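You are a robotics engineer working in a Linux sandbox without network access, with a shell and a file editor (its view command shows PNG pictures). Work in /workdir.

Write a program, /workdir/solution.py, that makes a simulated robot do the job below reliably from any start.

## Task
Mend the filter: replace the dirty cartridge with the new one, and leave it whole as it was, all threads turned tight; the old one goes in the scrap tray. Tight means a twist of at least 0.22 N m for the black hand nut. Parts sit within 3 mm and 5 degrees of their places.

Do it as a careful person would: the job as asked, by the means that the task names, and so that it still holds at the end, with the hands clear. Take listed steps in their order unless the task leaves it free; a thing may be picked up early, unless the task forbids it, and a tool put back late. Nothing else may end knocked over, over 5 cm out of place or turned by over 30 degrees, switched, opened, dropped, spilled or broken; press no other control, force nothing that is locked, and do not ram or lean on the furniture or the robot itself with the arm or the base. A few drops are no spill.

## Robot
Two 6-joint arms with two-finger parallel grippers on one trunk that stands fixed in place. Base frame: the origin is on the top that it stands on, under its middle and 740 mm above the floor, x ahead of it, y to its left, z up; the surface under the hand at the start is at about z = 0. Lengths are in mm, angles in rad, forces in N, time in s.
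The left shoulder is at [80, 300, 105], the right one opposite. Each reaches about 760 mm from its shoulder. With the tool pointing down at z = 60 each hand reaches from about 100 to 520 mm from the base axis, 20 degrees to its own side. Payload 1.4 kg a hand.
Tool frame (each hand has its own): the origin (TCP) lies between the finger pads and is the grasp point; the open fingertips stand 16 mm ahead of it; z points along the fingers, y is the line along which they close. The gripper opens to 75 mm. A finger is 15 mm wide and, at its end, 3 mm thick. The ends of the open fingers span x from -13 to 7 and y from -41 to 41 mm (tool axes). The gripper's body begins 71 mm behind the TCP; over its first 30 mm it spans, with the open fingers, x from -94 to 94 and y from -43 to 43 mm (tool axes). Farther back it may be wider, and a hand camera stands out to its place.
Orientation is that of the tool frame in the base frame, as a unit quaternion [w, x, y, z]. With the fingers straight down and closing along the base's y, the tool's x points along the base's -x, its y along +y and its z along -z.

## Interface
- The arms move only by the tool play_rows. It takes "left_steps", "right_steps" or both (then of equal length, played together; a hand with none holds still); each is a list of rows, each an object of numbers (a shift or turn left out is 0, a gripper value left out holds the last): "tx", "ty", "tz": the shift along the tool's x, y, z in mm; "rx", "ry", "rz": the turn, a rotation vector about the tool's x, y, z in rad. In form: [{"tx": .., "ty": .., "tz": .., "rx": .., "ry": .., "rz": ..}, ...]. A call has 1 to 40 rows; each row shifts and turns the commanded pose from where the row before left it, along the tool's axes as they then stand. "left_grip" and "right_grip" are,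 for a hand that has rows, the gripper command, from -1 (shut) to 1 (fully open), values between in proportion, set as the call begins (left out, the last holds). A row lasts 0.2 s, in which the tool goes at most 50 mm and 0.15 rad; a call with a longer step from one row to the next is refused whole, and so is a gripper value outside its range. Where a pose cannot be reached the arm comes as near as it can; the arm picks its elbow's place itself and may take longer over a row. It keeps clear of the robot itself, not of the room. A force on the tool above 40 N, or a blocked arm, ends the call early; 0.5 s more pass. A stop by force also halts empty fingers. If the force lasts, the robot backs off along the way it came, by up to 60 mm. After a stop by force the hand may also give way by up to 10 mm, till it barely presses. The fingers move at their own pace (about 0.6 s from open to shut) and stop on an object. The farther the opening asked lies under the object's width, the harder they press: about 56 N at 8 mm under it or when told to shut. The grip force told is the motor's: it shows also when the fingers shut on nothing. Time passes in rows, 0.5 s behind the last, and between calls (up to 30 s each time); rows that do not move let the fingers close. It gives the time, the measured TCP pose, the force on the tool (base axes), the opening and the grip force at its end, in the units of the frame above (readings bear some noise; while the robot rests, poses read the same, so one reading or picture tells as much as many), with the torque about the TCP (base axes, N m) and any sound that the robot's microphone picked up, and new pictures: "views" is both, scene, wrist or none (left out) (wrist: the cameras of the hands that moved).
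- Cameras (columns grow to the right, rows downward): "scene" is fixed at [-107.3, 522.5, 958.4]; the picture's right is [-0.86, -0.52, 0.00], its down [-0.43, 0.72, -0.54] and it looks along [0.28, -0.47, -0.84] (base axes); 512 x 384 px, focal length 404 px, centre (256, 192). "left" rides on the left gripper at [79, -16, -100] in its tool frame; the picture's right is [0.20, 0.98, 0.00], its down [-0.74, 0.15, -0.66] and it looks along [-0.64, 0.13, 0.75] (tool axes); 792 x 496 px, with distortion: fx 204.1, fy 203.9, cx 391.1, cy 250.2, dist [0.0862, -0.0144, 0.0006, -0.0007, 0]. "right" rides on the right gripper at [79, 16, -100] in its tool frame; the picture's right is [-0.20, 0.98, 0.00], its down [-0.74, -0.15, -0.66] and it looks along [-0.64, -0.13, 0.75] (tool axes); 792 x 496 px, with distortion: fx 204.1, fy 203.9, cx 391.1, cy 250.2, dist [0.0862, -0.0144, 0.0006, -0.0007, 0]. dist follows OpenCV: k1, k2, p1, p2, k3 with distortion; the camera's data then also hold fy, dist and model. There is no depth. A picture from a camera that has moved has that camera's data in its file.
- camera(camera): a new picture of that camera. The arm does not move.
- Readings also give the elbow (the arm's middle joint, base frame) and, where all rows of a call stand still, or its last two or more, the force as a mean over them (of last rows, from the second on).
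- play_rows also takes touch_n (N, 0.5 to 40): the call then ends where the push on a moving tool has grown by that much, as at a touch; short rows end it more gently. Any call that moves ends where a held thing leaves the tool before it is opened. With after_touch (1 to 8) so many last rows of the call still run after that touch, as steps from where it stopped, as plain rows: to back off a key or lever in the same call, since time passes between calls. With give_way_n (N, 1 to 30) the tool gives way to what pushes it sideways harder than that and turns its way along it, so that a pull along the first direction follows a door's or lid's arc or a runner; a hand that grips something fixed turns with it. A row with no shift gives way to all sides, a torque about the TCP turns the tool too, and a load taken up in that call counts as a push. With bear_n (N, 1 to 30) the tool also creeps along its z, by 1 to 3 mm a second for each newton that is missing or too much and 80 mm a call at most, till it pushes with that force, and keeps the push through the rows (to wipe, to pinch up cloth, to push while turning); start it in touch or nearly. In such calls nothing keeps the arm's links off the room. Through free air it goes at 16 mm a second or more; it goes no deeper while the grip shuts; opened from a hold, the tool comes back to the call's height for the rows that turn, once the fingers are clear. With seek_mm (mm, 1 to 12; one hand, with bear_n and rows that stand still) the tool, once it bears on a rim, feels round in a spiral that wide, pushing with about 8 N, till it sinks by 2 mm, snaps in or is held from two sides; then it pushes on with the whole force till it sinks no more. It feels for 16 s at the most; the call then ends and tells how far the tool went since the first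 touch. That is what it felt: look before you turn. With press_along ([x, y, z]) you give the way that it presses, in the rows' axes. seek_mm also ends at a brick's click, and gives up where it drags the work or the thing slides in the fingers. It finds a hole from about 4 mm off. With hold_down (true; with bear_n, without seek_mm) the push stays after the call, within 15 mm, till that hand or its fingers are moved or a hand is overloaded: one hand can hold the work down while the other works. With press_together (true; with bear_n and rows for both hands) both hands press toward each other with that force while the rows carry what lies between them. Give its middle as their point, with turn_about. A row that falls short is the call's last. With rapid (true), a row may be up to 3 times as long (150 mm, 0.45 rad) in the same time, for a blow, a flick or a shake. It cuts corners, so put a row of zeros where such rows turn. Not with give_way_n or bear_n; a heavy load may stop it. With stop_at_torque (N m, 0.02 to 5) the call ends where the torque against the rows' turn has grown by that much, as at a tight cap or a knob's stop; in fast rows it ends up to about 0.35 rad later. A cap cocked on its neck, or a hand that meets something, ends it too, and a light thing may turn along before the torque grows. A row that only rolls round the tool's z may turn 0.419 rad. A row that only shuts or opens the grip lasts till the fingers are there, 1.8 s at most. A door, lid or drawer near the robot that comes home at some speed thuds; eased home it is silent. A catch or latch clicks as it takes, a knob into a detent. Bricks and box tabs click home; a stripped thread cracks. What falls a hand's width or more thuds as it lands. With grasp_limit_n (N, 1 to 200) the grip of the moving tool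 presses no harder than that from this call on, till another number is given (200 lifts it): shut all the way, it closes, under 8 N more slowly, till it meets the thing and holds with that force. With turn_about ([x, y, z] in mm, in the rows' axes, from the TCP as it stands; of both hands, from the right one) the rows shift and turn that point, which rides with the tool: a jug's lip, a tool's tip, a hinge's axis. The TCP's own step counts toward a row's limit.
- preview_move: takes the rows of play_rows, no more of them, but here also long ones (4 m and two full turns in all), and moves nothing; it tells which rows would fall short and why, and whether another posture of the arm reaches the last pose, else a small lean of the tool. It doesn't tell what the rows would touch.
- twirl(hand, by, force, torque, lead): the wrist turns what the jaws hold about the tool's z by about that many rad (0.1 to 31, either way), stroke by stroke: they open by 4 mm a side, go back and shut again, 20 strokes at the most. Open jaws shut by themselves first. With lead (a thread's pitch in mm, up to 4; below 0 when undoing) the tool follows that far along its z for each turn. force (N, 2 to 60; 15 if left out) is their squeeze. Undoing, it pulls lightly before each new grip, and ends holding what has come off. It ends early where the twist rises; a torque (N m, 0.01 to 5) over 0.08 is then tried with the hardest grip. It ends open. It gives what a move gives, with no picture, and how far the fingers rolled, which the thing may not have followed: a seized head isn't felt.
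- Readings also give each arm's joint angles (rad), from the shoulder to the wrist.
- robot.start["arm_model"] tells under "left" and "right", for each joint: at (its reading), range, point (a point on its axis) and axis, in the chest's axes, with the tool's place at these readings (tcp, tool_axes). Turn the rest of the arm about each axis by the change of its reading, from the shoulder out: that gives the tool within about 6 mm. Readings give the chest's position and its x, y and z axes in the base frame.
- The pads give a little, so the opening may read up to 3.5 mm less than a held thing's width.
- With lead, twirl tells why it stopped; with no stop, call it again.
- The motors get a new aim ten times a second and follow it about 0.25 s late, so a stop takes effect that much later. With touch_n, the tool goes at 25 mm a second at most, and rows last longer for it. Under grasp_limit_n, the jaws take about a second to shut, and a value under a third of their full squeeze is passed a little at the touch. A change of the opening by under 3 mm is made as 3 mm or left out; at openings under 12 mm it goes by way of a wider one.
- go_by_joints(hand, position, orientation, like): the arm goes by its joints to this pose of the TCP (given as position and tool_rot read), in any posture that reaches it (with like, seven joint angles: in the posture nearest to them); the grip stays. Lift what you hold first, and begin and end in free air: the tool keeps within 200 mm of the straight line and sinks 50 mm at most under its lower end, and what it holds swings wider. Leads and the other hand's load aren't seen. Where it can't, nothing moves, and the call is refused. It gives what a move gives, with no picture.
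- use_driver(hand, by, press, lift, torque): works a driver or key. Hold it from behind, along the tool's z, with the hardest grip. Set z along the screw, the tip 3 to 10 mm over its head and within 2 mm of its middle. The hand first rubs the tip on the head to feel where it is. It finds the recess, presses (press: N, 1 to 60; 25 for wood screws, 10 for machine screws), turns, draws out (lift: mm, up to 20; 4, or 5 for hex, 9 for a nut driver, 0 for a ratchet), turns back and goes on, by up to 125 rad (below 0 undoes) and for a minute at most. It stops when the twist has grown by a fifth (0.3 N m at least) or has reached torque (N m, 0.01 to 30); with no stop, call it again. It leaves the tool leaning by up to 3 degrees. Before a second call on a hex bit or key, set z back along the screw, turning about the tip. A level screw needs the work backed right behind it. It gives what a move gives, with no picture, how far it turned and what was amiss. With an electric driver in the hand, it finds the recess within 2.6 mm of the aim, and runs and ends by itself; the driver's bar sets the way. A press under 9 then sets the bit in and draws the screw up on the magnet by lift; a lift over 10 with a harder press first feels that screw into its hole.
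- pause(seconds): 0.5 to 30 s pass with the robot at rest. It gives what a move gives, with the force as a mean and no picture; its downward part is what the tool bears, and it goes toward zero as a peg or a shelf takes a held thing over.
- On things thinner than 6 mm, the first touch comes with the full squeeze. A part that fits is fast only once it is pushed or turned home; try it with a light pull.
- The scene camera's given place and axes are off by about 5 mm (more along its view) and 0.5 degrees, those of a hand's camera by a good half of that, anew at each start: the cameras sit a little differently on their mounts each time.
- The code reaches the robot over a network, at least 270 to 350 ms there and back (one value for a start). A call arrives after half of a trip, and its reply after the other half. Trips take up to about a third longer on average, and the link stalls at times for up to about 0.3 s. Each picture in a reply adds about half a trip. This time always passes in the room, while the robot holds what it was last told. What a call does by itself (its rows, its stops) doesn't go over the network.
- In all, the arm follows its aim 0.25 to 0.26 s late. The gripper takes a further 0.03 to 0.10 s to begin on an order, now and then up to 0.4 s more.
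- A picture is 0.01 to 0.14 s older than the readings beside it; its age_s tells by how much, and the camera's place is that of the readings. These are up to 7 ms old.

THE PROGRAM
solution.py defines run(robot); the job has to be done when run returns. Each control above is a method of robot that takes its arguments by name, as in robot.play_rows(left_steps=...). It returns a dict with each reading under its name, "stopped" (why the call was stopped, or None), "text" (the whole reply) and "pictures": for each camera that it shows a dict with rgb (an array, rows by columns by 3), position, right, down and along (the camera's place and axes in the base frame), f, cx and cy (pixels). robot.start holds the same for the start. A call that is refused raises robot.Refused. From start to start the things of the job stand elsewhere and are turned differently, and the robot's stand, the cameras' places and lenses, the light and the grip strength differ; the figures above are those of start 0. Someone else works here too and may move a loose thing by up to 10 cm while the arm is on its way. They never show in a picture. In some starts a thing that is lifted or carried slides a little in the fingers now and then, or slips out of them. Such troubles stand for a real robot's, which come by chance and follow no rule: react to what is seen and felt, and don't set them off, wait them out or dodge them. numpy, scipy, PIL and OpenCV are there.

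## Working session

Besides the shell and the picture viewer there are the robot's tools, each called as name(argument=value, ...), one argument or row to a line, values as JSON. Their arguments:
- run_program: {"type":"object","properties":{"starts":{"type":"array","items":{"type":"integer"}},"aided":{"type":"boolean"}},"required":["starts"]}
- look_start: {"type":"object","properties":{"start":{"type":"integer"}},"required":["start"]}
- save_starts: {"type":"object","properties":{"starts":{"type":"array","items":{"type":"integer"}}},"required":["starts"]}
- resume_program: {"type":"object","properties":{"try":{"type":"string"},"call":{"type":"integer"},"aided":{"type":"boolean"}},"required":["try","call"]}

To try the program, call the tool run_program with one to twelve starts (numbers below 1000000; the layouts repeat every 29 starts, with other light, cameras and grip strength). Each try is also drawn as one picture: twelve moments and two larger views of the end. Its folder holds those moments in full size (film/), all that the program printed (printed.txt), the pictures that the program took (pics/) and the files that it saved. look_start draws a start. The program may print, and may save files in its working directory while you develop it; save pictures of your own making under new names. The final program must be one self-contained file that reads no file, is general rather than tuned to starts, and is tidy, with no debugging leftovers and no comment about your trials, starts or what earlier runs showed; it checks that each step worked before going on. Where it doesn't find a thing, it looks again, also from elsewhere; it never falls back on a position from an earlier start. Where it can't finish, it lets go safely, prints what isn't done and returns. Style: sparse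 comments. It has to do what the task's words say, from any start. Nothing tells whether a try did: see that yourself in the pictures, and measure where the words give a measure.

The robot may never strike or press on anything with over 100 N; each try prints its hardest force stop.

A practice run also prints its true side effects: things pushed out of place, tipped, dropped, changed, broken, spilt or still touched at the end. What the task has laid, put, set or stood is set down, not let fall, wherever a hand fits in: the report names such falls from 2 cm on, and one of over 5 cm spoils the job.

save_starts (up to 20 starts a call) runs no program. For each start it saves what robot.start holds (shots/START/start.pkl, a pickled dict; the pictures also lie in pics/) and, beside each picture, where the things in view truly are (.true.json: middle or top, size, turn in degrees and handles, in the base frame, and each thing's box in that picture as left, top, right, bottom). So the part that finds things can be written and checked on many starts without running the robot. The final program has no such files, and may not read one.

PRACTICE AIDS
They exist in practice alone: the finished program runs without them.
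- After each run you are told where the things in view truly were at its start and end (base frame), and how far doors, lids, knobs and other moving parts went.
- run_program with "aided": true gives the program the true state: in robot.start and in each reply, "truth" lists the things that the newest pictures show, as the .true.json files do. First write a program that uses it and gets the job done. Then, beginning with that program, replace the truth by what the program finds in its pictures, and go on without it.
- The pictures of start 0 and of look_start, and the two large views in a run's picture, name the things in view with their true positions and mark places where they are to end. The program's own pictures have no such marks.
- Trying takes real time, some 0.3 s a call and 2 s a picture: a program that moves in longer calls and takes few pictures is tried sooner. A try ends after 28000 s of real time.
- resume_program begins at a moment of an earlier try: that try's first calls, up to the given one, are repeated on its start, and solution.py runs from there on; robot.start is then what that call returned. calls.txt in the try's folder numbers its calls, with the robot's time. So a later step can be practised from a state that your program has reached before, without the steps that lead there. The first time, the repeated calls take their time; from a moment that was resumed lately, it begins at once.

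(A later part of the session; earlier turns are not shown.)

run_program(
  starts=[24,1,8,3,20,27],
  aided=true,
)

```text
start 24: the program ran to its end; ended at 1035 s after 396 calls; force stops 0; side effects: none; picture: runs/020_start24/film.png
truly, at the start (base frame, mm): water filter base middle [192.0, -23.0, 76.0], turned -143.0 degrees; cartridge middle [293.0, -228.0, 45.0], turned 64.0 degrees; clear filter housing middle [152.0, -32.0, 87.0], turned -143.0 degrees; black hand nut middle [152.0, -32.0, 153.0], turned -143.0 degrees; dirty cartridge middle [152.0, -32.0, 75.0], turned -143.0 degrees; scrap top [255.0, 330.0, 4.0], turned -90.0 degrees; scrap tray middle [255.0, 330.0, 15.0], turned -90.0 degrees; leaflet middle [503.0, -38.0, 133.0], turned -82.0 degrees
truly, at the end (base frame, mm): water filter base middle [191.0, -25.0, 76.0], turned -139.0 degrees; cartridge middle [152.0, -36.0, 75.0], turned 119.0 degrees; clear filter housing middle [152.0, -36.0, 87.0], turned -138.0 degrees; black hand nut middle [151.0, -36.0, 152.0], turned -170.0 degrees; dirty cartridge middle [257.0, 335.0, 49.0], turned -26.0 degrees; scrap top [255.0, 330.0, 4.0], turned -90.0 degrees; scrap tray middle [255.0, 330.0, 15.0], turned -90.0 degrees
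0.02] w 47.0 0.1 
376 t1000 r 16  p [158.6 -38.2 163.2] h1.02 F [-2.4 -2.2 -3.6] M [ 0.01 -0.04 -0.05] w 47.0 0.1 
377 t1002 r 2 {'grasp_limit_n': 30, 'grip': -1.0} p [157.5 -39.  163.2] h1.02 F [-1.5 -2.4  0.3] M [ 0.33 -0.2  -0.05] w 34.8 26.9 
378 t1004 r 21 {'stop_at_torque': 0.15} p [156.4 -39.2 162.9] h0.80 F [-0.7 -1.7  0.4] M [ 0.09 -0.03 -0.03] w 34.8 27.1 stopped in row 3 (right hand): the torque grew by the amount asked; the commanded pose is now the measured one
379 t1005 r 2  p [156.4 -39.2 163. ] h0.80 F [-1.8 -1.6  0. ] M [ 0.1  -0.02 -0.06] w 34.8 26.5 
380 t1006 r 2 {'grip': 0.25} p [156.6 -39.2 162.9] h0.80 F [-0.8 -1.7 -1.7] M [-0.03 -0.01 -0.05] w 47.0 0.1 
381 t1008 r 1  p [158.1 -38.3 163.8] h0.82 F [-2.5 -2.9 -2.5] M [ 0.02 -0.02 -0.07] w 47.0 0.0 
382 t1009 r 4  p [156.3 -39.4 164.1] h0.53 F [2.  2.1 2.6] M [0.   0.02 0.04] w 47.0 0.1 
383 t1011 r 2 {'grasp_limit_n': 45, 'grip': -1.0} p [155.2 -38.8 163.8] h0.52 F [1.1 1.1 0. ] M [-0.02  0.    0.04] w 34.3 41.1 
384 t1012 r 3  p [155.5 -39.  163.6] h0.50 F [0.7 2.  2.2] M [-0.04 -0.02  0.2 ] w 34.3 40.7 
385 t1014 r 3  p [154.9 -38.8 163.6] h0.45 F [ 3.  -0.5  2.8] M [0.1  0.32 0.24] w 34.3 41.5 
386 t1016 r 3  p [154.9 -39.  163.7] h0.40 F [4.1 1.4 0.7] M [0.13 0.49 0.3 ] w 34.3 41.1 
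387 t1017 r 3  p [155.  -39.  163.6] h0.36 F [1.6 3.2 1.1] M [-0.01  0.06  0.32] w 34.3 40.4 
388 t1018 r 3  p [154.9 -39.  163.7] h0.31 F [ 2.3 -0.2 -0.2] M [0.15 0.4  0.43] w 34.3 41.0 
389 t1020 r 3  p [155.4 -39.3 163.6] h0.26 F [1.1 1.3 1.2] M [-0.02  0.03  0.34] w 34.3 40.9 
390 t1021 r 3  p [154.9 -39.1 163.6] h0.23 F [ 1.4 -0.7  0.5] M [0.   0.06 0.48] w 34.3 40.9 
391 t1023 r 3  p [154.9 -39.2 163.6] h0.18 F [2.4 0.6 1.2] M [0.01 0.06 0.52] w 34.3 40.5 
The nut is tight at about 0.48 N m
392 t1024 r 2 {'grip': 1.0} p [154.6 -39.  164.1] h0.13 F [-0.1  0.6  0.5] M [0.   0.   0.05] w 74.8 0.1 
393 t1026 r 3  p [154.5 -38.  188.2] h0.12 F [-1.5 -2.7 -2.8] M [ 0.04 -0.02  0.03] w 74.8 0.1 
394   see filter n 139 match 0.97 med 0.29 surprise 1 at [155.8 -35.3   0.4] tilt [ 0.1 -0. ] truth [152.0, -36.0, 87.0] 30.0 0 
394   see nut n 77 match 0.88 med 0.24 surprise 0 at [156.  -34.5 143.2] tilt [0.2 0. ] truth [151.0, -36.0, 152.0] 144.0 0 
final level 142.83232871371743
The filter is mended.
395 t1028 r 2 {'grip': 1.0} p [154.9 -38.  189. ] h0.12 F [-0.5 -1.3 -1.9] M [ 0.04 -0.04  0.08] w 74.8 0.0 
396 t1035 r 28  p [ 245.9 -417.   216.8] h0.00 F [-0.2  0.5 -1.9] M [-0.01  0.   -0.03] w 74.8 0.1

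start 1: the program ran to its end; ended at 1162 s after 446 calls; force stops 0; side effects: none; picture: runs/020_start1/film.png
truly, at the start (base frame, mm): water filter base middle [243.0, -83.0, 76.0], turned -123.0 degrees; cartridge middle [189.0, -374.0, 45.0], turned -55.0 degrees; clear filter housing middle [208.0, -105.0, 87.0], turned -123.0 degrees; black hand nut middle [208.0, -105.0, 153.0], turned -123.0 degrees; dirty cartridge middle [208.0, -105.0, 75.0], turned -123.0 degrees; scrap top [255.0, 230.0, 4.0], turned -90.0 degrees; leaflet middle [542.0, -201.0, 133.0], turned -80.0 degrees; scrap tray middle [255.0, 230.0, 15.0], turned -90.0 degrees
truly, at the end (base frame, mm): water filter base middle [241.0, -87.0, 76.0], turned -122.0 degrees; cartridge middle [206.0, -109.0, 75.0], turned 63.0 degrees; clear filter housing middle [207.0, -110.0, 87.0], turned 25.0 degrees; dirty cartridge middle [256.0, 236.0, 49.0], turned -54.0 degrees; scrap top [255.0, 230.0, 4.0], turned -90.0 degrees; scrap tray middle [255.0, 230.0, 15.0], turned -90.0 degrees; leaflet middle [542.0, -201.0, 133.0], turned -80.0 degrees
pped in row 3 (right hand): the torque grew by the amount asked; the commanded pose is now the measured one
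426 t1127 r 2  p [ 211.5 -111.9  164.8] h0.92 F [-1.4 -0.6  0. ] M [ 0.02 -0.06 -0.1 ] w 34.2 26.5 
427 t1129 r 2 {'grip': 0.25} p [ 211.5 -111.7  164.7] h0.92 F [-1.2 -0.6 -0.7] M [ 0.   -0.01  0.  ] w 47.2 0.1 
428 t1130 r 1  p [ 208.7 -113.   164. ] h0.83 F [2.8 1.1 1.8] M [0.01 0.04 0.02] w 47.2 0.0 
429 t1132 r 4  p [ 208.  -113.3  163.2] h0.53 F [ 1.1 -0.1  2.1] M [0.   0.03 0.  ] w 47.2 0.0 
430 t1133 r 2 {'grasp_limit_n': 45, 'grip': -1.0} p [ 209.5 -114.   163.2] h0.53 F [-0.9 -0.8  0.8] M [0.01 0.06 0.04] w 34.6 49.5 
431 t1134 r 3  p [ 209.4 -114.1  163.4] h0.50 F [-0.9 -0.8 -0.2] M [-0.04 -0.26  0.1 ] w 34.6 50.0 
432 t1136 r 3  p [ 208.8 -113.6  163.2] h0.45 F [ 0.9 -0.3  1.4] M [-0.02 -0.21  0.2 ] w 34.6 49.9 
433 t1138 r 3  p [ 208.5 -113.7  163.4] h0.40 F [4.9 2.1 0.7] M [-0.07  0.48  0.28] w 34.6 49.7 
434 t1139 r 3  p [ 208.5 -113.7  163.3] h0.36 F [ 2.7  1.2 -0.7] M [-0.05 -0.15  0.26] w 34.6 50.0 
435 t1141 r 3  p [ 208.6 -113.8  163.4] h0.31 F [2.7 1.2 0.6] M [-0.15 -0.14  0.28] w 34.6 49.5 
436 t1142 r 3  p [ 208.6 -113.3  163.4] h0.26 F [ 2.2  2.6 -0.3] M [-0.12 -0.17  0.29] w 34.4 50.0 
437 t1144 r 3  p [ 207.9 -113.4  163.7] h0.21 F [-1.4 -1.7  0.1] M [ 0.08 -0.24  0.25] w 34.0 49.9 
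438 t1145 r 3  p [ 207.  -113.2  163.4] h0.15 F [ 4.4 -0.9  1.6] M [0.05 0.54 0.42] w 34.0 50.3 
439 t1147 r 3  p [ 206.4 -113.6  163.6] h0.10 F [2.  0.1 0.3] M [-0.09  0.01  0.31] w 34.0 49.4 
440 t1148 r 3  p [ 205.9 -113.4  163.3] h0.06 F [ 3.6 -0.5  2.9] M [0.01 0.54 0.55] w 34.0 50.3 
441 t1150 r 3  p [ 205.1 -113.6  163.4] h0.01 F [ 4.  -0.8  3.3] M [0.06 0.39 0.49] w 34.0 50.6 
The nut is tight at about 0.47 N m
442 t1152 r 2 {'grip': 1.0} p [ 204.9 -113.6  163.3] h0.01 F [ 0.5  0.2 -0.9] M [-0.01 -0.01 -0.02] w 75.0 0.1 
443 t1153 r 3  p [ 208.5 -111.4  188.4] h-0.03 F [-2.3 -0.3 -1.9] M [ 0.01 -0.05  0.01] w 75.0 0.0 
444   see filter n 136 match 0.98 med 0.25 surprise 5 at [ 208.9 -108.7    0.1] tilt [ 0.2 -0.3] truth [207.0, -110.0, 87.0] 30.0 0 
444   see nut n 76 match 1.00 med 0.23 surprise 0 at [ 209.5 -108.4  143.6] tilt [ 0.1 -0.1] truth [207.0, -109.0, 152.0] 144.0 0 
final level 143.4295134295733
The filter is mended.
445 t1156 r 2 {'grip': 1.0} p [ 208.5 -111.4  188.6] h-0.03 F [-0.8 -0.8 -1.1] M [ 0.   -0.04  0.04] w 75.0 0.0 
446 t1162 r 23  p [ 246.4 -416.4  215.7] h0.01 F [-0.7  1.4 -1.3] M [-0.03  0.04 -0.02] w 75.0 0.0

start 8: the program ran to its end; ended at 558 s after 170 calls; force stops 0; side effects: wf nut on the floor; picture: runs/020_start8/film.png
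truly, at the start (base frame, mm): water filter base middle [209.0, 34.0, 76.0], turned -18.0 degrees; cartridge middle [277.0, -336.0, 45.0], turned -8.0 degrees; clear filter housing middle [239.0, 6.0, 87.0], turned -18.0 degrees; black hand nut middle [239.0, 6.0, 153.0], turned -18.0 degrees; dirty cartridge middle [239.0, 6.0, 75.0], turned -18.0 degrees; scrap top [255.0, 380.0, 4.0], turned -90.0 degrees; scrap tray middle [255.0, 380.0, 15.0], turned -90.0 degrees; leaflet middle [497.0, 22.0, 133.0], turned -76.0 degrees
truly, at the end (base frame, mm): water filter base middle [209.0, 34.0, 76.0], turned -18.0 degrees; cartridge middle [277.0, -336.0, 45.0], turned -8.0 degrees; clear filter housing middle [240.0, 6.0, 87.0], turned -18.0 degrees; dirty cartridge middle [240.0, 6.0, 75.0], turned -18.0 degrees; scrap top [255.0, 380.0, 4.0], turned -90.0 degrees; scrap tray middle [255.0, 380.0, 15.0], turned -90.0 degrees
2 195.7] h-0.00 F [-1.8  1.7 -1.6] M [ 0.01  0.02 -0.01] w 74.9 0.1 
search nut [(0.33, [250.0, 76.0], 0, 0), (0.26, [282.0, -116.0], -19, 1), (0.3, [195.0, 59.0], 0, 2)]
152 t470 l 26  p [247.  412.9 216.4] h0.01 F [-0.5 -1.7 -2.2] M [0.05 0.   0.  ] w 74.9 0.1 
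153 t476 r 26  p [183.2 -58.9 201.1] h0.00 F [ 0.1 -1.3 -2.2] M [0.01 0.01 0.02] w 74.9 0.0 
search nut [(0.34, [422.0, -117.0], 0, 0), (0.56, [279.0, 153.0], -26, 1), (0.29, [422.0, -118.0], 0, 2)]
154   see nut n 1 match 0.00 med 0.00 surprise 0 at [285.1 160.3   0.1] tilt [ 0. -0.] truth [64.0, -230.0, -731.0] -740.0 0 FAIL
155 t486 r 6  p [ 141.8 -143.   198. ] h0.01 F [1.5 0.3 0.7] M [ 0.05 -0.04  0.07] w 74.9 0.1 
search nut [(0.3, [198.0, -44.0], 0, 0), (0.36, [30.0, 57.0], 167, 1), (0.24, [198.0, -46.0], 0, 2)]
157 t497 r 15  p [ 305.3 -198.8  201.3] h0.00 F [-2.   0.4 -1.5] M [-0.03  0.04  0.  ] w 74.9 0.1 
search nut [(0.0, [0.0, 0.0], 0, 0), (0.0, [0.0, 0.0], 0, 1), (0.0, [0.0, 0.0], 0, 2)]
159 t508 r 6  p [ 226.4 -230.8  199.5] h0.01 F [0.7 1.1 1.2] M [-0.04 -0.06 -0.02] w 74.9 0.1 
search nut [(0.28, [243.0, -75.0], 0, 0), (0.0, [0.0, 0.0], 0, 1), (0.25, [243.0, -75.0], 0, 2)]
161 t519 r 17  p [ 220.9 -368.   199.1] h-0.00 F [2.  1.6 1.3] M [-0.02  0.01 -0.05] w 74.9 0.0 
search nut [(0.08, [300.0, -319.0], 0, 0), (0.0, [0.0, 0.0], 0, 1), (0.1, [301.0, -320.0], 0, 2)]
163 t526 r 6  p [ 304.7 -404.8  199.4] h0.01 F [-2.1  0.7 -1.9] M [-0.02  0.01  0.01] w 74.9 0.1 
search nut [(0.3, [367.0, -620.0], 0, 0), (0.49, [401.0, -625.0], -99, 1), (0.26, [418.0, -189.0], 0, 2)]
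164   see nut n 24 match 0.29 med 1.15 surprise 1 at [ 401.5 -626.3    0. ] tilt [0. 0.] truth [64.0, -230.0, -731.0] -740.0 0 FAIL
165 t535 r 15  p [ 143.2 -455.6  200.7] h-0.03 F [1.3 0.  2.3] M [-0.04  0.04  0.  ] w 74.9 0.1 
search nut [(0.26, [196.0, -632.0], 0, 0), (0.36, [190.0, -621.0], -40, 1), (0.27, [299.0, -614.0], 0, 2)]
167 t543 r 6  p [ 182.  -536.8  199.5] h-0.00 F [-1.7  2.2 -2.2] M [0.02 0.01 0.01] w 74.9 0.1 
search nut [(0.28, [247.0, -800.0], 0, 0), (0.45, [335.0, -638.0], -137, 1), (0.3, [242.0, -797.0], 0, 2)]
Gave up, as the nut was not found. Not done: take off the nut, take off the housing, put the dirty cartridge in the tray, fit the new cartridge, put the housing back, tighten the nut.
169 t554 r 2 {'grip': 1.0} p [ 182.1 -537.1  199.7] h-0.00 F [-1.1  0.8 -0.1] M [-0.01  0.    0.01] w 74.9 0.0 
170 t558 r 14  p [ 248.3 -417.1  216. ] h0.01 F [-1.2  0.3 -2.4] M [-0.01 -0.06  0.  ] w 74.9 0.1

start 3: the program ran to its end; ended at 1049 s after 404 calls; force stops 0; side effects: none; picture: runs/020_start3/film.png
truly, at the start (base frame, mm): water filter base middle [233.0, -69.0, 76.0], turned -93.0 degrees; cartridge middle [294.0, -233.0, 45.0], turned 136.0 degrees; clear filter housing middle [214.0, -105.0, 87.0], turned -93.0 degrees; black hand nut middle [214.0, -105.0, 153.0], turned -93.0 degrees; dirty cartridge middle [214.0, -105.0, 75.0], turned -93.0 degrees; scrap top [255.0, 230.0, 4.0], turned -90.0 degrees; leaflet middle [540.0, -188.0, 133.0], turned -80.0 degrees; scrap tray middle [255.0, 230.0, 15.0], turned -90.0 degrees
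truly, at the end (base frame, mm): water filter base middle [226.0, -73.0, 76.0], turned -89.0 degrees; cartridge middle [210.0, -110.0, 75.0], turned -153.0 degrees; clear filter housing middle [209.0, -110.0, 87.0], turned -87.0 degrees; black hand nut middle [209.0, -110.0, 152.0], turned -108.0 degrees; dirty cartridge middle [259.0, 228.0, 49.0], turned -64.0 degrees; scrap top [255.0, 230.0, 4.0], turned -90.0 degrees; scrap tray middle [255.0, 230.0, 15.0], turned -90.0 degrees; leaflet middle [540.0, -188.0, 133.0], turned -80.0 degrees
 ] h1.01 F [-2.8 -2.   1. ] M [ 0.18 -0.27  0.  ] w 34.9 26.3 
385 t1014 r 21 {'stop_at_torque': 0.15} p [ 209.3 -109.2  165.1] h-0.94 F [-0.3  1.7  1. ] M [-0.04  0.   -0.04] w 34.9 26.6 stopped in row 21 (right hand): the torque grew by the amount asked; the commanded pose is now the measured on
386 t1016 r 2  p [ 209.3 -109.2  165.1] h-0.94 F [0.4 1.8 1. ] M [-0.04  0.02 -0.07] w 34.9 26.1 
387 t1017 r 2 {'grip': 0.25} p [ 209.2 -109.2  165.1] h-0.93 F [0.1 1.1 1.4] M [-0.03 -0.02 -0.01] w 46.9 0.1 
388 t1021 r 14  p [ 214.1 -112.   164. ] h0.82 F [-2.4  0.  -2. ] M [ 0.   -0.07 -0.04] w 46.9 0.1 
389 t1022 r 4  p [ 211.2 -112.9  163.7] h0.52 F [2.  0.4 2.4] M [-0.02  0.04  0.06] w 46.9 0.0 
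390 t1024 r 2 {'grasp_limit_n': 45, 'grip': -1.0} p [ 211.5 -113.2  163.2] h0.52 F [-2.8 -1.   0.8] M [ 0.03 -0.34 -0.04] w 34.4 41.7 
391 t1025 r 3  p [ 211.  -113.1  163.6] h0.48 F [4.5 0.4 1.4] M [-0.01  0.39  0.22] w 34.4 42.3 
392 t1027 r 3  p [ 211.1 -113.4  163.3] h0.44 F [ 0.9 -0.2  1.9] M [ 0.02 -0.17  0.07] w 34.4 41.2 
393 t1028 r 3  p [ 210.6 -113.7  163.5] h0.40 F [2.  0.9 2. ] M [-0.05 -0.03  0.21] w 34.2 40.7 
394 t1030 r 3  p [ 210.2 -113.5  163.3] h0.34 F [ 1.4 -2.8  1.2] M [0.08 0.19 0.19] w 34.0 40.6 
395 t1031 r 3  p [ 210.3 -113.6  163.4] h0.30 F [ 0.4 -0.9  3.5] M [-0.03 -0.22  0.24] w 34.0 40.1 
396 t1033 r 3  p [ 209.5 -113.2  163.5] h0.24 F [ 3.9 -1.6  4.7] M [0.05 0.47 0.32] w 34.0 41.2 
397 t1034 r 3  p [ 209.6 -113.3  163.5] h0.20 F [ 0.8 -1.9  2.4] M [-0.06 -0.09  0.25] w 34.0 40.8 
398 t1036 r 3  p [ 209.  -113.5  163.5] h0.16 F [ 3.1 -0.5  4.1] M [-0.1   0.26  0.42] w 34.0 40.3 
399 t1037 r 3  p [ 209.  -113.9  163.4] h0.11 F [ 1.7 -1.5  3.4] M [-0.1   0.06  0.45] w 34.0 40.3 
The nut is tight at about 0.39 N m
400 t1038 r 2 {'grip': 1.0} p [ 208.6 -112.3  163.1] h0.07 F [ 1.1 -0.4  1. ] M [-0.01  0.04  0.03] w 74.8 0.1 
401 t1040 r 3  p [ 208.7 -109.3  188.9] h0.06 F [-0.4 -2.1 -2.8] M [ 0.03 -0.03  0.  ] w 74.8 0.1 
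402   see filter n 132 match 0.98 med 0.32 surprise 3 at [ 211.7 -108.5    0.4] tilt [ 0.  -0.1] truth [209.0, -110.0, 87.0] 30.0 0 
402   see nut n 76 match 0.91 med 0.34 surprise 0 at [ 212.1 -108.6  144. ] tilt [0.4 0. ] truth [209.0, -110.0, 152.0] 144.0 0 
final level 143.59592708822734
The filter is mended.
403 t1043 r 2 {'grip': 1.0} p [ 208.4 -109.   189.1] h0.06 F [ 0.9 -1.8 -2.3] M [ 0.02 -0.03  0.03] w 74.8 0.0 
404 t1048 r 23  p [ 247.4 -417.6  216.3] h0.00 F [-1.4  1.  -2.5] M [ 0.   -0.01  0.01] w 74.8 0.0

start 20: the program ran to its end; ended at 1030 s after 375 calls; force stops 0; side effects: none; picture: runs/020_start20/film.png
truly, at the start (base frame, mm): water filter base middle [164.0, 119.0, 76.0], turned -86.0 degrees; cartridge middle [260.0, -244.0, 45.0], turned -172.0 degrees; clear filter housing middle [149.0, 81.0, 87.0], turned -86.0 degrees; black hand nut middle [149.0, 81.0, 153.0], turned -86.0 degrees; scrap top [205.0, 380.0, 4.0], turned -90.0 degrees; scrap tray middle [205.0, 380.0, 15.0], turned -90.0 degrees; leaflet middle [394.0, 33.0, 133.0], turned -93.0 degrees
truly, at the end (base frame, mm): water filter base middle [164.0, 119.0, 76.0], turned -86.0 degrees; cartridge middle [149.0, 81.0, 75.0], turned -95.0 degrees; clear filter housing middle [149.0, 81.0, 87.0], turned -86.0 degrees; black hand nut middle [149.0, 81.0, 152.0], turned -95.0 degrees; dirty cartridge middle [207.0, 388.0, 49.0], turned 43.0 degrees; scrap tray middle [205.0, 380.0, 15.0], turned -90.0 degrees; leaflet middle [394.0, 33.0, 133.0], turned -93.0 degrees
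 1.  1.8] M [-0.41  0.13 -0.03] w 34.3 29.6 
356 t994 l 21 {'stop_at_torque': 0.15} p [152.3  83.1 164.8] h-1.01 F [-2.8  1.   0. ] M [-0.24 -0.37  0.19] w 34.1 29.5 
357 t996 l 2 {'grip': 0.25} p [150.9  82.3 165. ] h-1.01 F [-1.7  0.9 -2.2] M [-0.01 -0.03  0.03] w 47.3 0.1 
358 t1000 l 16  p [142.4  80.  164.9] h1.01 F [ 0.6  2.7 -3.1] M [-0.1   0.03 -0.05] w 47.3 0.0 
359 t1002 l 2 {'grasp_limit_n': 30, 'grip': -1.0} p [143.3  80.8 165.1] h1.01 F [-0.1  3.8 -0.3] M [-0.39  0.11 -0.01] w 34.8 29.9 
360 t1003 l 20 {'stop_at_torque': 0.15} p [142.6  81.3 165.3] h0.95 F [-0.6  1.3  0.8] M [ 0.11 -0.09 -0.03] w 34.5 28.5 stopped in row 3 (left hand): the torque grew by the amount asked; the commanded pose is now the measured one
361 t1004 l 2  p [142.6  81.3 165.3] h0.95 F [ 0.   1.5 -0.3] M [ 0.18 -0.1   0.03] w 34.5 28.0 
362 t1005 l 2 {'grip': 0.25} p [142.8  81.2 165.1] h0.96 F [ 1.3 -0.8  1.8] M [ 0.    0.02 -0.03] w 47.5 0.1 
363 t1007 l 2  p [145.9  81.5 164.7] h0.82 F [-1.2 -0.5  0. ] M [ 0.05 -0.06  0.06] w 47.5 0.1 
364 t1008 l 4  p [145.9  82.2 164.7] h0.52 F [-0.4 -2.6  2.4] M [ 0.03 -0.03  0.03] w 47.5 0.1 
365 t1010 l 2 {'grasp_limit_n': 45, 'grip': -1.0} p [146.   82.7 164.3] h0.51 F [-1.8  0.3  1.3] M [-0.1  -0.23  0.01] w 34.1 49.8 
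366 t1012 l 3  p [145.9  82.8 164.3] h0.48 F [-1.6 -2.4  3.4] M [ 0.31 -0.28  0.24] w 34.1 49.8 
367 t1013 l 3  p [146.2  83.  164.4] h0.44 F [-0.5 -1.   1.6] M [-0.18 -0.11  0.23] w 34.1 49.9 
368 t1014 l 3  p [146.3  83.1 164.4] h0.39 F [-2.2 -0.5  2.1] M [-0.06 -0.16  0.28] w 34.1 49.5 
369 t1016 l 3  p [145.6  82.9 164.4] h0.36 F [-0.5 -1.2  2.9] M [0.16 0.04 0.44] w 34.1 50.3 
370 t1018 l 3  p [145.9  83.1 164.3] h0.31 F [-0.4 -0.3  3.5] M [-0.14  0.16  0.43] w 34.1 50.1 
The nut is tight at about 0.40 N m
371 t1019 l 2 {'grip': 1.0} p [146.5  83.5 164.1] h0.27 F [-0.9 -0.7  0.2] M [0.04 0.01 0.08] w 75.0 0.1 
372 t1021 l 3  p [147.3  81.5 189.6] h0.27 F [-1.1  1.2 -2.6] M [-0.05 -0.06  0.02] w 75.0 0.1 
373   see filter n 127 match 0.98 med 0.32 surprise 1 at [148.5  79.    0.2] tilt [-0.1  0.1] truth [149.0, 81.0, 87.0] 30.0 0 
373   see nut n 77 match 0.96 med 0.32 surprise 0 at [149.   78.8 143.8] tilt [ 0.1 -0.1] truth [149.0, 81.0, 152.0] 144.0 0 
final level 143.6695806586557
The filter is mended.
374 t1024 l 2 {'grip': 1.0} p [147.3  81.4 189.8] h0.27 F [-0.3  1.3 -2.7] M [-0.03  0.01  0.07] w 75.0 0.1 
375 t1030 l 28  p [250.  415.3 216. ] h-0.00 F [-1.4 -0.7 -1.7] M [ 0.05 -0.03  0.  ] w 75.0 0.0

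start 27: the program ran to its end; ended at 996 s after 392 calls; force stops 0; side effects: none; picture: runs/020_start27/film.png
truly, at the start (base frame, mm): water filter base middle [234.0, 64.0, 76.0], turned -127.0 degrees; cartridge middle [292.0, -128.0, 45.0], turned 14.0 degrees; clear filter housing middle [198.0, 44.0, 87.0], turned -127.0 degrees; black hand nut middle [198.0, 44.0, 153.0], turned -127.0 degrees; scrap top [255.0, 430.0, 4.0], turned -90.0 degrees; scrap tray middle [255.0, 430.0, 15.0], turned -90.0 degrees; leaflet middle [552.0, 25.0, 133.0], turned -75.0 degrees
truly, at the end (base frame, mm): water filter base middle [234.0, 64.0, 76.0], turned -128.0 degrees; cartridge middle [198.0, 45.0, 75.0], turned 44.0 degrees; clear filter housing middle [198.0, 44.0, 87.0], turned -128.0 degrees; black hand nut middle [198.0, 45.0, 152.0], turned -146.0 degrees; scrap tray middle [255.0, 430.0, 15.0], turned -90.0 degrees
.5 0.1 
372 t963 l 16  p [197.4  43.7 166.7] h1.01 F [-0.7  2.4 -1.3] M [-0.02 -0.01 -0.04] w 46.5 0.0 
373 t964 l 2  p [197.5  44.8 165.4] h1.01 F [ 1.3 -1.4  2.3] M [ 0.03  0.01 -0.02] w 46.5 0.0 
374 t966 l 2 {'grasp_limit_n': 30, 'grip': -1.0} p [197.4  45.3 165.4] h1.01 F [0.6 1.9 0.7] M [-0.02 -0.02 -0.01] w 34.9 27.7 
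375 t967 l 21 {'stop_at_torque': 0.15} p [198.   45.7 165.4] h0.95 F [ 0.2  1.9 -0.3] M [-0.06 -0.02 -0.09] w 34.9 27.4 stopped in row 3 (left hand): the torque grew by the amount asked; the commanded pose is now the measured one
376 t968 l 2  p [197.8  45.7 165.3] h0.95 F [-0.2  2.9  0.2] M [-0.07  0.03 -0.07] w 34.9 27.2 
377 t970 l 2 {'grip': 0.25} p [197.5  45.1 165.4] h0.96 F [-0.5  2.1 -3. ] M [ 0.01 -0.01 -0.04] w 46.9 0.1 
378 t971 l 2  p [197.5  46.8 164.8] h0.83 F [-0.2 -3.3  2.3] M [ 0.04 -0.05  0.01] w 46.9 0.0 
379 t973 l 3  p [197.7  47.  165.4] h0.53 F [-1.9  3.1 -2. ] M [ 0.01 -0.01  0.07] w 46.9 0.1 
380 t974 l 2 {'grasp_limit_n': 45, 'grip': -1.0} p [197.6  47.3 165.4] h0.52 F [-0.2 -2.   2.9] M [ 0.25 -0.04  0.08] w 34.5 45.4 
381 t976 l 3  p [198.1  47.7 165.5] h0.49 F [-0.6 -2.7  4.3] M [ 0.13 -0.08  0.16] w 34.5 44.6 
382 t977 l 3  p [198.2  47.8 165.4] h0.45 F [-1.7 -2.   1.7] M [ 0.19 -0.17  0.28] w 34.5 44.5 
383 t978 l 3  p [198.2  47.8 165.4] h0.40 F [-0.8 -0.5  0.9] M [ 0.09 -0.06  0.32] w 34.5 44.7 
384 t980 l 3  p [198.   47.8 165.4] h0.36 F [ 0.4 -2.2  3.7] M [0.03 0.01 0.36] w 34.5 45.0 
385 t981 l 3  p [198.4  48.  165.3] h0.31 F [-1.3 -2.2  2.7] M [ 0.02 -0.09  0.37] w 34.5 44.6 
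386 t983 l 3  p [198.1  48.3 165.1] h0.27 F [-0.5 -1.8  2.6] M [ 0.05 -0.03  0.42] w 34.5 45.2 
387 t984 l 3  p [198.3  48.5 165.1] h0.22 F [-1.  -3.1  3.1] M [ 0.12 -0.21  0.53] w 34.5 44.7 
The nut is tight at about 0.46 N m
388 t986 l 2 {'grip': 1.0} p [198.7  49.1 165. ] h0.17 F [ 0.6 -1.8  1.6] M [ 0.07 -0.01  0.07] w 74.5 0.0 
389 t987 l 3  p [199.7  47.  188.5] h0.17 F [-1.4  2.6 -3.3] M [-0.06 -0.07 -0.01] w 74.5 0.0 
390   see filter n 139 match 0.96 med 0.32 surprise 2 at [200.9  44.9   0.4] tilt [0.1 0. ] truth [198.0, 44.0, 87.0] 30.0 0 
390   see nut n 75 match 0.93 med 0.24 surprise 0 at [201.4  45.  143.9] tilt [ 0.3 -0.2] truth [198.0, 45.0, 152.0] 144.0 0 
final level 143.51572418254733
The filter is mended.
391 t990 l 2 {'grip': 1.0} p [199.8  46.8 188.8] h0.17 F [-0.9  1.  -2. ] M [ 0.   -0.02  0.04] w 74.5 0.0 
392 t996 l 26  p [249.1 415.2 217.1] h-0.00 F [-0.3 -1.1 -2.3] M [ 0.04 -0.01  0.03] w 74.5 0.2
```

```bash
cd /workdir; grep -n "STEP\|Setback\|thread\|^take\|^spot" runs/020_start*/printed.txt | cut -c1-170 | grep -v STEP | grep -v ":take\|:spot"; grep -n "Setback" runs/020_start8/printed.txt | head -1
```

```text
runs/020_start1/printed.txt:286:Setback with the housing: the housing left the fingers
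runs/020_start1/printed.txt:336:Setback with the housing: the housing left the fingers
runs/020_start1/printed.txt:428:thread 0 0 152.73044150212 1.1040898704582673
runs/020_start20/printed.txt:345:thread 0 0 151.81487876662646 1.3317768427363603
runs/020_start24/printed.txt:359:thread 0 0 152.84837111149028 4.950056981658975
runs/020_start24/printed.txt:372:thread 2.5 2 151.99081840260047 1.203133198063398
runs/020_start27/printed.txt:359:thread 0 0 151.9972736545606 1.5200337747823482
runs/020_start3/printed.txt:363:thread 0 0 153.65938140040532 4.491498848320589
runs/020_start3/printed.txt:383:thread 2.5 2 152.790680174187 1.5793267136279496
runs/020_start8/printed.txt:157:Setback with the nut: the nut left the fingers
157:Setback with the nut: the nut left the fingers
```

View /workdir/runs/020_start8/film.png

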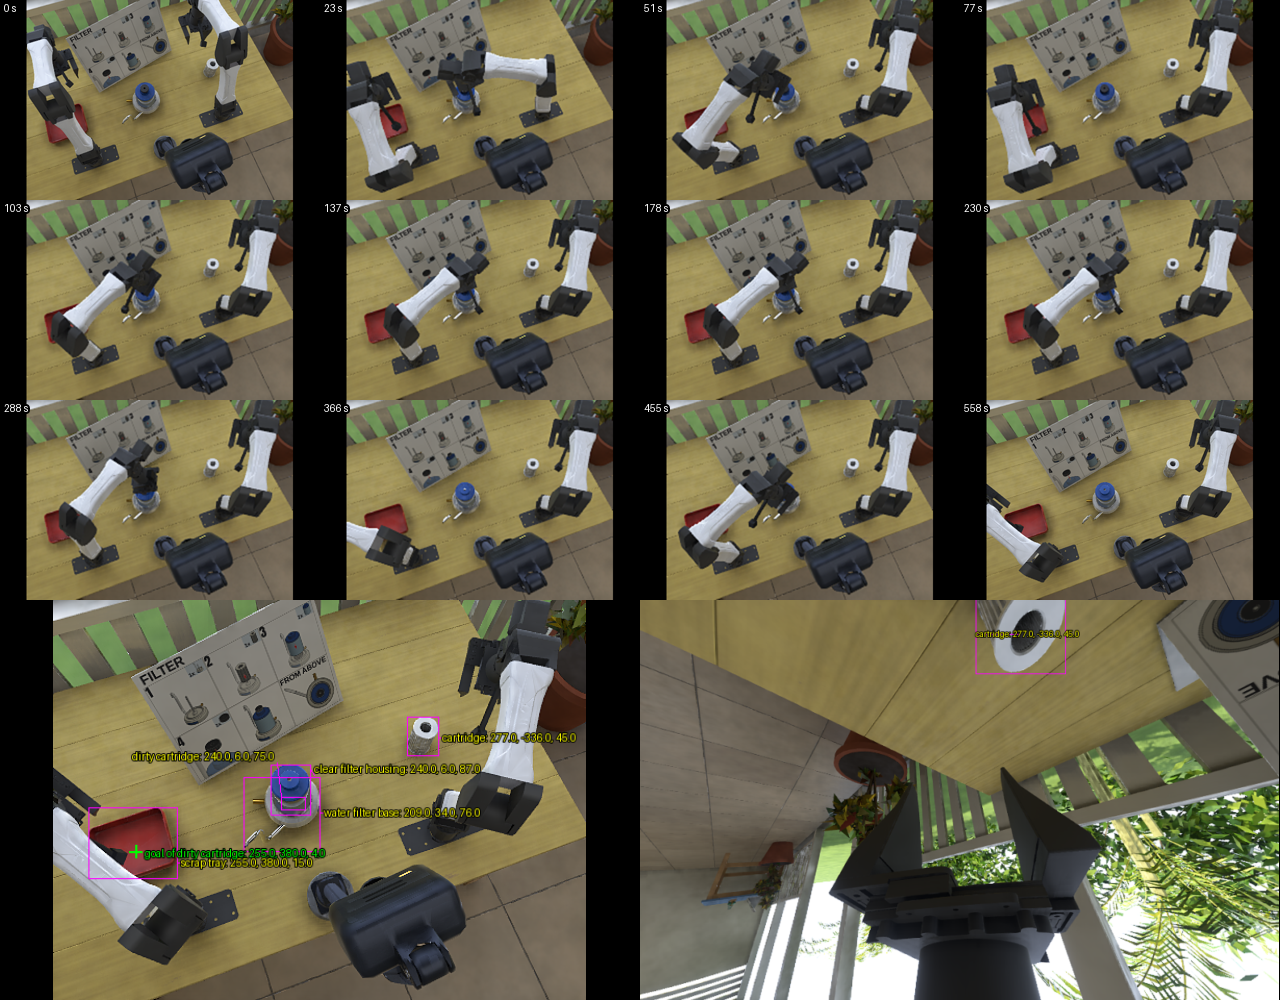

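```bash
cd /workdir; sed -n 140,165p runs/020_start8/printed.txt | cut -c1-260; echo; sed -n 272,345p runs/020_start1/printed.txt | cut -c1-220
```

```text
120 t335 l 20  p [239.9   5.6 173.1] h1.01 F [  0.3   3.  -10. ] M [-0.13  0.02 -0.03] w 34.9 29.1 
121 t336 l 2 {'grip': 0.25} p [240.5   6.4 174.1] h1.01 F [ 0.8 -0.3 -1.4] M [ 0.01  0.07 -0.04] w 47.0 0.0 
122 t340 l 16  p [247.1   8.6 171.2] h-1.00 F [-4.5  4.  -2. ] M [-0.01 -0.06  0.06] w 47.0 0.1 
123 t342 l 2 {'grasp_limit_n': 30, 'grip': -1.0} p [246.7   8.8 171. ] h-1.01 F [-3.   2.5  0.2] M [-0.05 -0.15  0.05] w 34.9 28.8 
124 t347 l 20  p [240.6   5.6 175.1] h0.99 F [-0.5  2.5 -3.4] M [ 0.    0.07 -0.02] w 34.9 29.5 
125 t349 l 4  p [241.2   4.9 195.3] h1.00 F [-1.3  3.1 -2.4] M [-0.04  0.03 -0.06] w 34.9 29.3 
hold 0.62 0.62 [ 2.67 -0.    0.94  0.    0.    0.  ]
126   see nut n 50 match 0.82 med 0.22 surprise 1 at [243.9   4.4 176.6] tilt [-0.1 -0.2] truth [240.0, 5.0, 183.0] 174.0 0 
127 t351 l 2  p [243.    5.  195.5] h1.00 F [-2.   3.3 -3. ] M [ 0.01 -0.05 -0.02] w 34.9 29.5 
128 t353 l 2  p [243.2   6.2 186. ] h1.00 F [ 2.  -3.5  2.4] M [0.   0.   0.04] w 34.9 28.7 
spot [104. 556.   0.] 311 45 lean 25 turn -0.0
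hold 0.64 0.68 [-9.11 -0.27 -3.14  0.01  0.14  0.  ]
129   see nut n 48 match 0.81 med 0.17 surprise 1 at [246.9   5.2 167. ] tilt [-2.5  1.9] truth [241.0, 5.0, 173.0] 164.0 0 
130 t357 l 10 {'touch_n': 8} p [283.3  33.2 187.3] h1.00 F [-2.2  3.3 -2.5] M [-0.01 -0.05  0.03] w 34.9 28.9 
131 t366 l 40  p [228.  505.  186.5] h-0.00 F [1.7 1.4 1.6] M [0.05 0.01 0.08] w 34.9 29.0 
132 t371 l 19  p [102.8 553.8 185.2] h-0.01 F [-0.3 -0.9 -1.1] M [-0.02 -0.01 -0.01] w 0.0 28.5 stopped in row 14 (left hand): the held thing left the tool; the commanded pose is now the measured one heard: thud, thud, thud
133 t372 l 2  p [102.8 553.8 185.2] h-0.01 F [ 0.3 -0.9  0.2] M [-0.02  0.    0.01] w 0.0 28.4 
Setback with the nut: the nut left the fingers
134 t374 l 2 {'grip': 1.0} p [103.1 553.8 185.2] h-0.01 F [0.8 0.9 0.1] M [ 0.01 -0.01  0.  ] w 74.9 0.0 
135 t375 l 2  p [103.2 553.9 199.5] h-0.01 F [ 0.1 -1.4 -2. ] M [ 0.01 -0.04  0.03] w 74.9 0.0 
136 t377 l 7  p [181.1 540.  201.1] h-0.00 F [1.9 1.  2.4] M [0.02 0.02 0.08] w 74.9 0.1 
search nut [(0.2, [301.0, 456.0], 0, 0), (0.53, [294.0, 451.0], -80, 1), (0.2, [301.0, 456.0], 0, 2)]
137   see nut n 1 match 0.00 med 0.00 surprise 0 at [294.8 451.4   0.1] tilt [ 0. -0.] truth [64.0, -230.0, -731.0] -740.0 0 FAIL
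138 t386 l 6  p [142.4 455.7 199.4] h0.01 F [0.9 0.7 1.8] M [ 0.   -0.02  0.  ] w 74.9 0.0 
search nut [(0.32, [304.0, 446.0], 0, 0), (0.39, [-84.0, 565.0], 167, 1), (0.31, [311.0, 450.0], 0, 2)]
140 t396 l 16  p [220.3 367.4 200.6] h-0.00 F [ 1.1 -0.2  1.6] M [-0.01 -0.01 -0.01] w 74.9 0.0 

take housing pitch 0 True right [ 346. -422.    0.] tilt 35.0 turn 0.0 merit 41 spout 24
222 t583 r 23 {'grip': 1.0} p [ 339.4 -418.1  200.6] h-0.00 F [ 0.3 -0.2 -1.1] M [ 0.04 -0.02 -0.01] w 75.0 0.1 
223   see housing n 101 match 0.97 med 0.23 surprise 1 at [ 346.7 -423.     0.6] tilt [-0.1  0.2] truth [346.0, -418.0, 57.0] 0.0 0 
224 t586 r 3  p [ 343.7 -420.3  161.1] h0.00 F [ 1.9 -0.7  2.5] M [0.03 0.02 0.04] w 75.0 0.0 
225   see housing n 114 match 0.97 med 0.22 surprise 2 at [ 346.3 -422.8    0.7] tilt [-0.   0.3] truth [346.0, -418.0, 57.0] 0.0 0 
226 t590 r 8 {'touch_n': 10} p [ 342.5 -421.4  122.8] h0.00 F [1.  0.2 2.5] M [0.04 0.07 0.01] w 75.0 0.0 
227 t591 r 2  p [ 341.5 -421.3  119.9] h0.00 F [2.2 0.  1.1] M [-0.02  0.05 -0.04] w 75.0 0.1 
228   see housing n 134 match 0.98 med 0.26 surprise 3 at [ 345.9 -422.4    0.7] tilt [0.  0.4] truth [346.0, -418.0, 57.0] 0.0 0 
229 t595 r 2 {'grasp_limit_n': 45, 'grip': -1.0} p [ 341.7 -421.   119.7] h-0.00 F [-1.5  1.3 -0.2] M [-0.09  0.01  0.01] w 40.5 50.3 
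230 t596 r 4  p [ 339.7 -420.3  137.5] h0.00 F [ 3.6 -1.4 -1.2] M [ 0.   -0.04 -0.03] w 40.5 49.9 
hold 0.82 0.81 [ 2.79 -0.    0.49  0.   -0.   -0.  ]
231   see housing n 115 match 1.00 med 0.20 surprise 0 at [ 343.2 -422.6   18.2] tilt [0.2 0.3] truth [343.0, -418.0, 75.0] 17.0 1 
232 t600 r 33  p [ 341.9 -421.5  222.4] h0.00 F [-1.1  0.7 -1.5] M [ 0.01 -0.02 -0.02] w 0.0 35.5 stopped in row 5 (right hand): the held thing left the tool; the commanded pose is now the measured one
233 t601 r 2  p [ 342.  -421.4  222.5] h0.00 F [-0.6  0.3 -0.2] M [ 0.01 -0.03 -0.04] w 0.0 35.2 
Setback with the housing: the housing left the fingers
234 t603 r 2 {'grip': 1.0} p [ 342.2 -421.2  222.5] h0.00 F [-0.1  1.1 -0.6] M [ 0.03 -0.07 -0.04] w 75.0 0.1 
235 t604 r 1  p [ 342.2 -421.2  222.5] h0.00 F [-0.7 -0.2  0.6] M [0.03 0.03 0.  ] w 75.0 0.2 
236 t606 r 6  p [ 309.1 -405.5  200.9] h-0.00 F [-2.6  1.1 -4.1] M [ 0.02 -0.03  0.05] w 75.0 0.0 
search housing [(0.35, [284.0, -467.0], 0, 0), (0.71, [304.0, -489.0], -113, 1)]
237   see housing n 35 match 0.89 med 0.26 surprise 3 at [ 303.8 -484.9    2.3] tilt [-0. -0.] truth [303.0, -484.0, 42.0] -16.0 90 
take housing pitch 1 False right [ 304. -485.    2.] tilt -10.0 turn -1.33 merit 27 spout 24
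238 t620 r 28 {'grip': 1.0} p [ 279.8 -535.9  123.2] h-1.15 F [-2.2  2.9 -1.7] M [-0.02 -0.01  0.04] w 75.0 0.0 
239 t621 r 2  p [ 281.6 -535.6   89.7] h-1.17 F [-0.7 -0.3  1.1] M [0.03 0.06 0.01] w 75.0 0.0 
search housing [(0.24, [309.0, -488.0], 0, 0), (0.8, [301.0, -487.0], -114, 1)]
240   see housing n 66 match 0.89 med 0.29 surprise 0 at [ 301.4 -486.5    0. ] tilt [0.  0.1] truth [303.0, -484.0, 42.0] -16.0 90 
241 t628 r 8 {'touch_n': 10} p [ 280.1 -537.8   51.3] h-1.18 F [-0.1  0.1  2.3] M [0.02 0.   0.02] w 75.0 0.0 
242 t629 r 2  p [ 278.7 -537.    48. ] h-1.18 F [1.4 0.2 2. ] M [ 0.01  0.02 -0.03] w 75.0 0.0 
243   see housing n 48 match 0.86 med 0.25 surprise 7 at [ 298.3 -488.6   -3.6] tilt [0.  0.1] truth [303.0, -484.0, 42.0] -16.0 90 
244 t632 r 1  p [ 275.1 -539.1   42.6] h-1.17 F [-1.7  2.6  0.6] M [ 0.06  0.03 -0.02] w 75.0 0.0 
245 t633 r 2  p [ 275.6 -539.7   43.1] h-1.16 F [-0.2  1.9 -0.7] M [ 0.01 -0.04 -0.01] w 75.0 0.0 
246 t635 r 2 {'grasp_limit_n': 45, 'grip': -1.0} p [ 274.9 -540.6   43.3] h-1.15 F [-0.4 -0.7  0.2] M [0.07 0.   0.01] w 40.9 50.3 
247 t636 r 4  p [ 274.3 -543.2   58.6] h-1.14 F [ 0.3  0.2 -2.8] M [-0.12 -0.05 -0.01] w 40.9 49.5 
hold 0.72 0.74 [-23.5    0.02  -6.68   0.     0.21  -0.  ]
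248   see housing n 53 match 0.83 med 0.11 surprise 6 at [ 323.2 -435.4   60.3] tilt [-23.  -52.5] truth [303.0, -486.0, 56.0] -3.0 89 
spot [ 332. -449.    0.] 322 42 lean 82 turn 0.5
249 t640 r 5  p [ 274.6 -543.8   99.2] h-1.14 F [ 0.7  0.3 -3.9] M [-0.05  0.01 -0.01] w 40.9 49.3 
250 t649 r 40 {'touch_n': 12} p [ 323.4 -459.1  153.7] h0.30 F [ 1.3  0.7 -0.9] M [ 0.04  0.02 -0.04] w 40.9 50.8 
251 t652 r 10 {'touch_n': 12} p [ 329.5 -446.1  163. ] h0.49 F [0.  1.5 1. ] M [ 0.02  0.07 -0.03] w 40.9 49.8 
252 t653 r 3 {'touch_n': 10} p [ 332.3 -447.9  149.7] h0.50 F [ 0.4  0.7 -0.3] M [ 0.08  0.09 -0.01] w 40.9 50.0 
hold 0.6 0.57 [ 3.41  0.8   0.5   0.01 -0.03 -0.  ]
253   see housing n 55 match 0.88 med 0.28 surprise 0 at [ 331.8 -447.9   29.7] tilt [1.  0.3] truth [338.0, -445.0, 86.0] 27.0 3 
254 t656 r 2 {'touch_n': 10} p [ 331.6 -450.6  141. ] h0.51 F [-0.4  0.7  0.2] M [ 0.03  0.05 -0.02] w 40.9 50.2 
255 t660 r 12 {'touch_n': 5} p [ 333.3 -448.7  121.7] h0.51 F [ 0.8  0.2 -2.5] M [-0.05 -0.09  0.02] w 40.9 49.8 stopped in row 11 (right hand): the force on the tool changed by as much as was asked; the commanded pose n
256 t661 r 2  p [ 333.3 -448.7  121.7] h0.51 F [ 1.   0.1 -3.3] M [-0.04 -0.06  0.05] w 40.9 50.1 
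257 t662 r 5 {'touch_n': 5} p [ 332.9 -449.1  121.1] h0.51 F [ 0.7  0.3 -2.7] M [-0.02 -0.08 -0.04] w 40.9 49.7 stopped in row 4 (right hand): the force on the tool changed by as much as was asked; the commanded pose now
258 t664 r 2  p [ 332.7 -449.8  120.9] h0.51 F [-0.1 -0.5 -2.3] M [-0.06 -0.1   0.02] w 40.9 49.9 
259 t665 r 2 {'grip': 1.0} p [ 332.8 -450.1  120.7] h0.51 F [ 1.8 -1.6 -1.1] M [ 0.01 -0.02  0.05] w 75.0 0.1 
260 t667 r 5  p [ 333.2 -451.6  165. ] h0.51 F [ 0.6  0.6 -2.2] M [-0.04 -0.02  0.01] w 75.0 0.2 
261   see housing n 123 match 0.64 med 0.32 surprise 23 at [ 332.2 -450.8    1.4] tilt [0.  0.9] truth [335.0, -447.0, 57.0] 0.0 0 
take housing pitch 0 True right [ 332. -451.    1.] tilt 35.0 turn 0.0 merit 41 spout 24
262 t673 r 14 {'grip': 1.0} p [ 328.2 -447.4  201.2] h0.00 F [-2.1  0.5 -2.5] M [ 0.01 -0.02  0.05] w 75.0 0.0 
263   see housing n 101 match 0.98 med 0.20 surprise 1 at [ 335.6 -450.4    0.4] tilt [-0.   0.2] truth [335.0, -447.0, 57.0] 0.0 0 
264 t676 r 3  p [ 328.9 -447.9  159.2] h-0.01 F [ 0.9 -1.3  2.3] M [0.03 0.03 0.01] w 75.0 0.0 
265   see housing n 114 match 0.98 med 0.18 surprise 2 at [ 335.  -451.     0.4] tilt [-0.   0.3] truth [335.0, -447.0, 57.0] 0.0 0 
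266 t680 r 8 {'touch_n': 10} p [ 331.2 -448.6  122.3] h-0.01 F [ 1.5 -1.2  1.5] M [ 0.02  0.05 -0.01] w 75.0 0.0 
267 t682 r 2  p [ 330.4 -448.6  118.6] h-0.01 F [3.5 0.  1.8] M [ 0.03  0.04 -0.02] w 75.0 0.0 
268   see housing n 135 match 1.00 med 0.20 surprise 3 at [ 334.2 -450.8    0.8] tilt [0.1 0.3] truth [335.0, -447.0, 57.0] 0.0 0 
269 t684 r 2  p [ 330.6 -448.4  119.4] h-0.00 F [-0.7  0.2 -0.5] M [ 0.04 -0.02 -0.03] w 75.0 0.1 
270 t686 r 2 {'grasp_limit_n': 45, 'grip': -1.0} p [ 330.8 -448.6  119.8] h-0.00 F [-0.6  0.8 -0.8] M [-0.06  0.01  0.01] w 41.2 50.1 
271 t688 r 4  p [ 328.9 -446.7  137.2] h-0.00 F [-1.3 -0.1 -4. ] M [ 0.03 -0.08  0.01] w 41.2 49.7 
hold 0.83 0.81 [ 0.  0.  0.  0. -0.  0.]
272   see housing n 114 match 1.00 med 0.18 surprise 0 at [ 331.3 -448.8   18.3] tilt [0.6 0.3] truth [332.0, -445.0, 74.0] 17.0 1 
273 t694 r 34  p [ 323.  -384.9  289.4] h0.00 F [ 0.3 -0.4  0.5] M [ 0.   -0.01  0.  ] w 0.0 39.2 stopped in row 16 (right hand): the held thing left the tool; the commanded pose is now the measured one heard: thud
274 t695 r 2  p [ 323.  -384.9  289.4] h0.00 F [ 0.6 -0.2 -0.2] M [-0.06  0.    0.01] w 0.0 38.4 
Setback with the housing: the housing left the fingers
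275 t697 r 2 {'grip': 1.0} p [ 323.  -384.7  289.4] h0.00 F [ 0.1 -0.5  1.2] M [ 0.01 -0.02  0.01] w 75.0 0.1 
276 t698 r 1  p [ 323.  -384.7  289.4] h0.00 F [-0.2 -0.6  0.1] M [ 0.01  0.   -0.01] w 75.0 0.2 
277 t700 r 6  p [ 307.  -406.3  201.4] h0.00 F [1.5 1.  1.1] M [ 0.01  0.01 -0.05] w 75.0 0.0 
search housing [(0.88, [322.0, -408.0], 0, 0), (0.74, [339.0, -414.0], -63, 1)]
278   see housing n 92 match 1.00 med 0.15 surprise 0 at [ 322.6 -407.6   -0.5] tilt [ 0.1 -0. ] truth [322.0, -404.0, 57.0] 0.0 0 
take housing pitch 0 True right [ 323. -408.   -0.] tilt 35.0 turn -0.0 merit 41 spout 24
279 t710 r 6 {'grip': 1.0} p [ 319.3 -404.8  198.3] h-0.00 F [ 2.7 -1.3  2.4] M [-0.01  0.04 -0.01] w 75.0 0.0 
search housing [(0.87, [323.0, -407.0], 0, 0), (0.73, [348.0, -417.0], -77, 1)]
280   see housing n 101 match 0.99 med 0.21 surprise 0 at [ 322.8 -406.5    0.3] tilt [-0.1  0.1] truth [322.0, -404.0, 57.0] 0.0 0 
```

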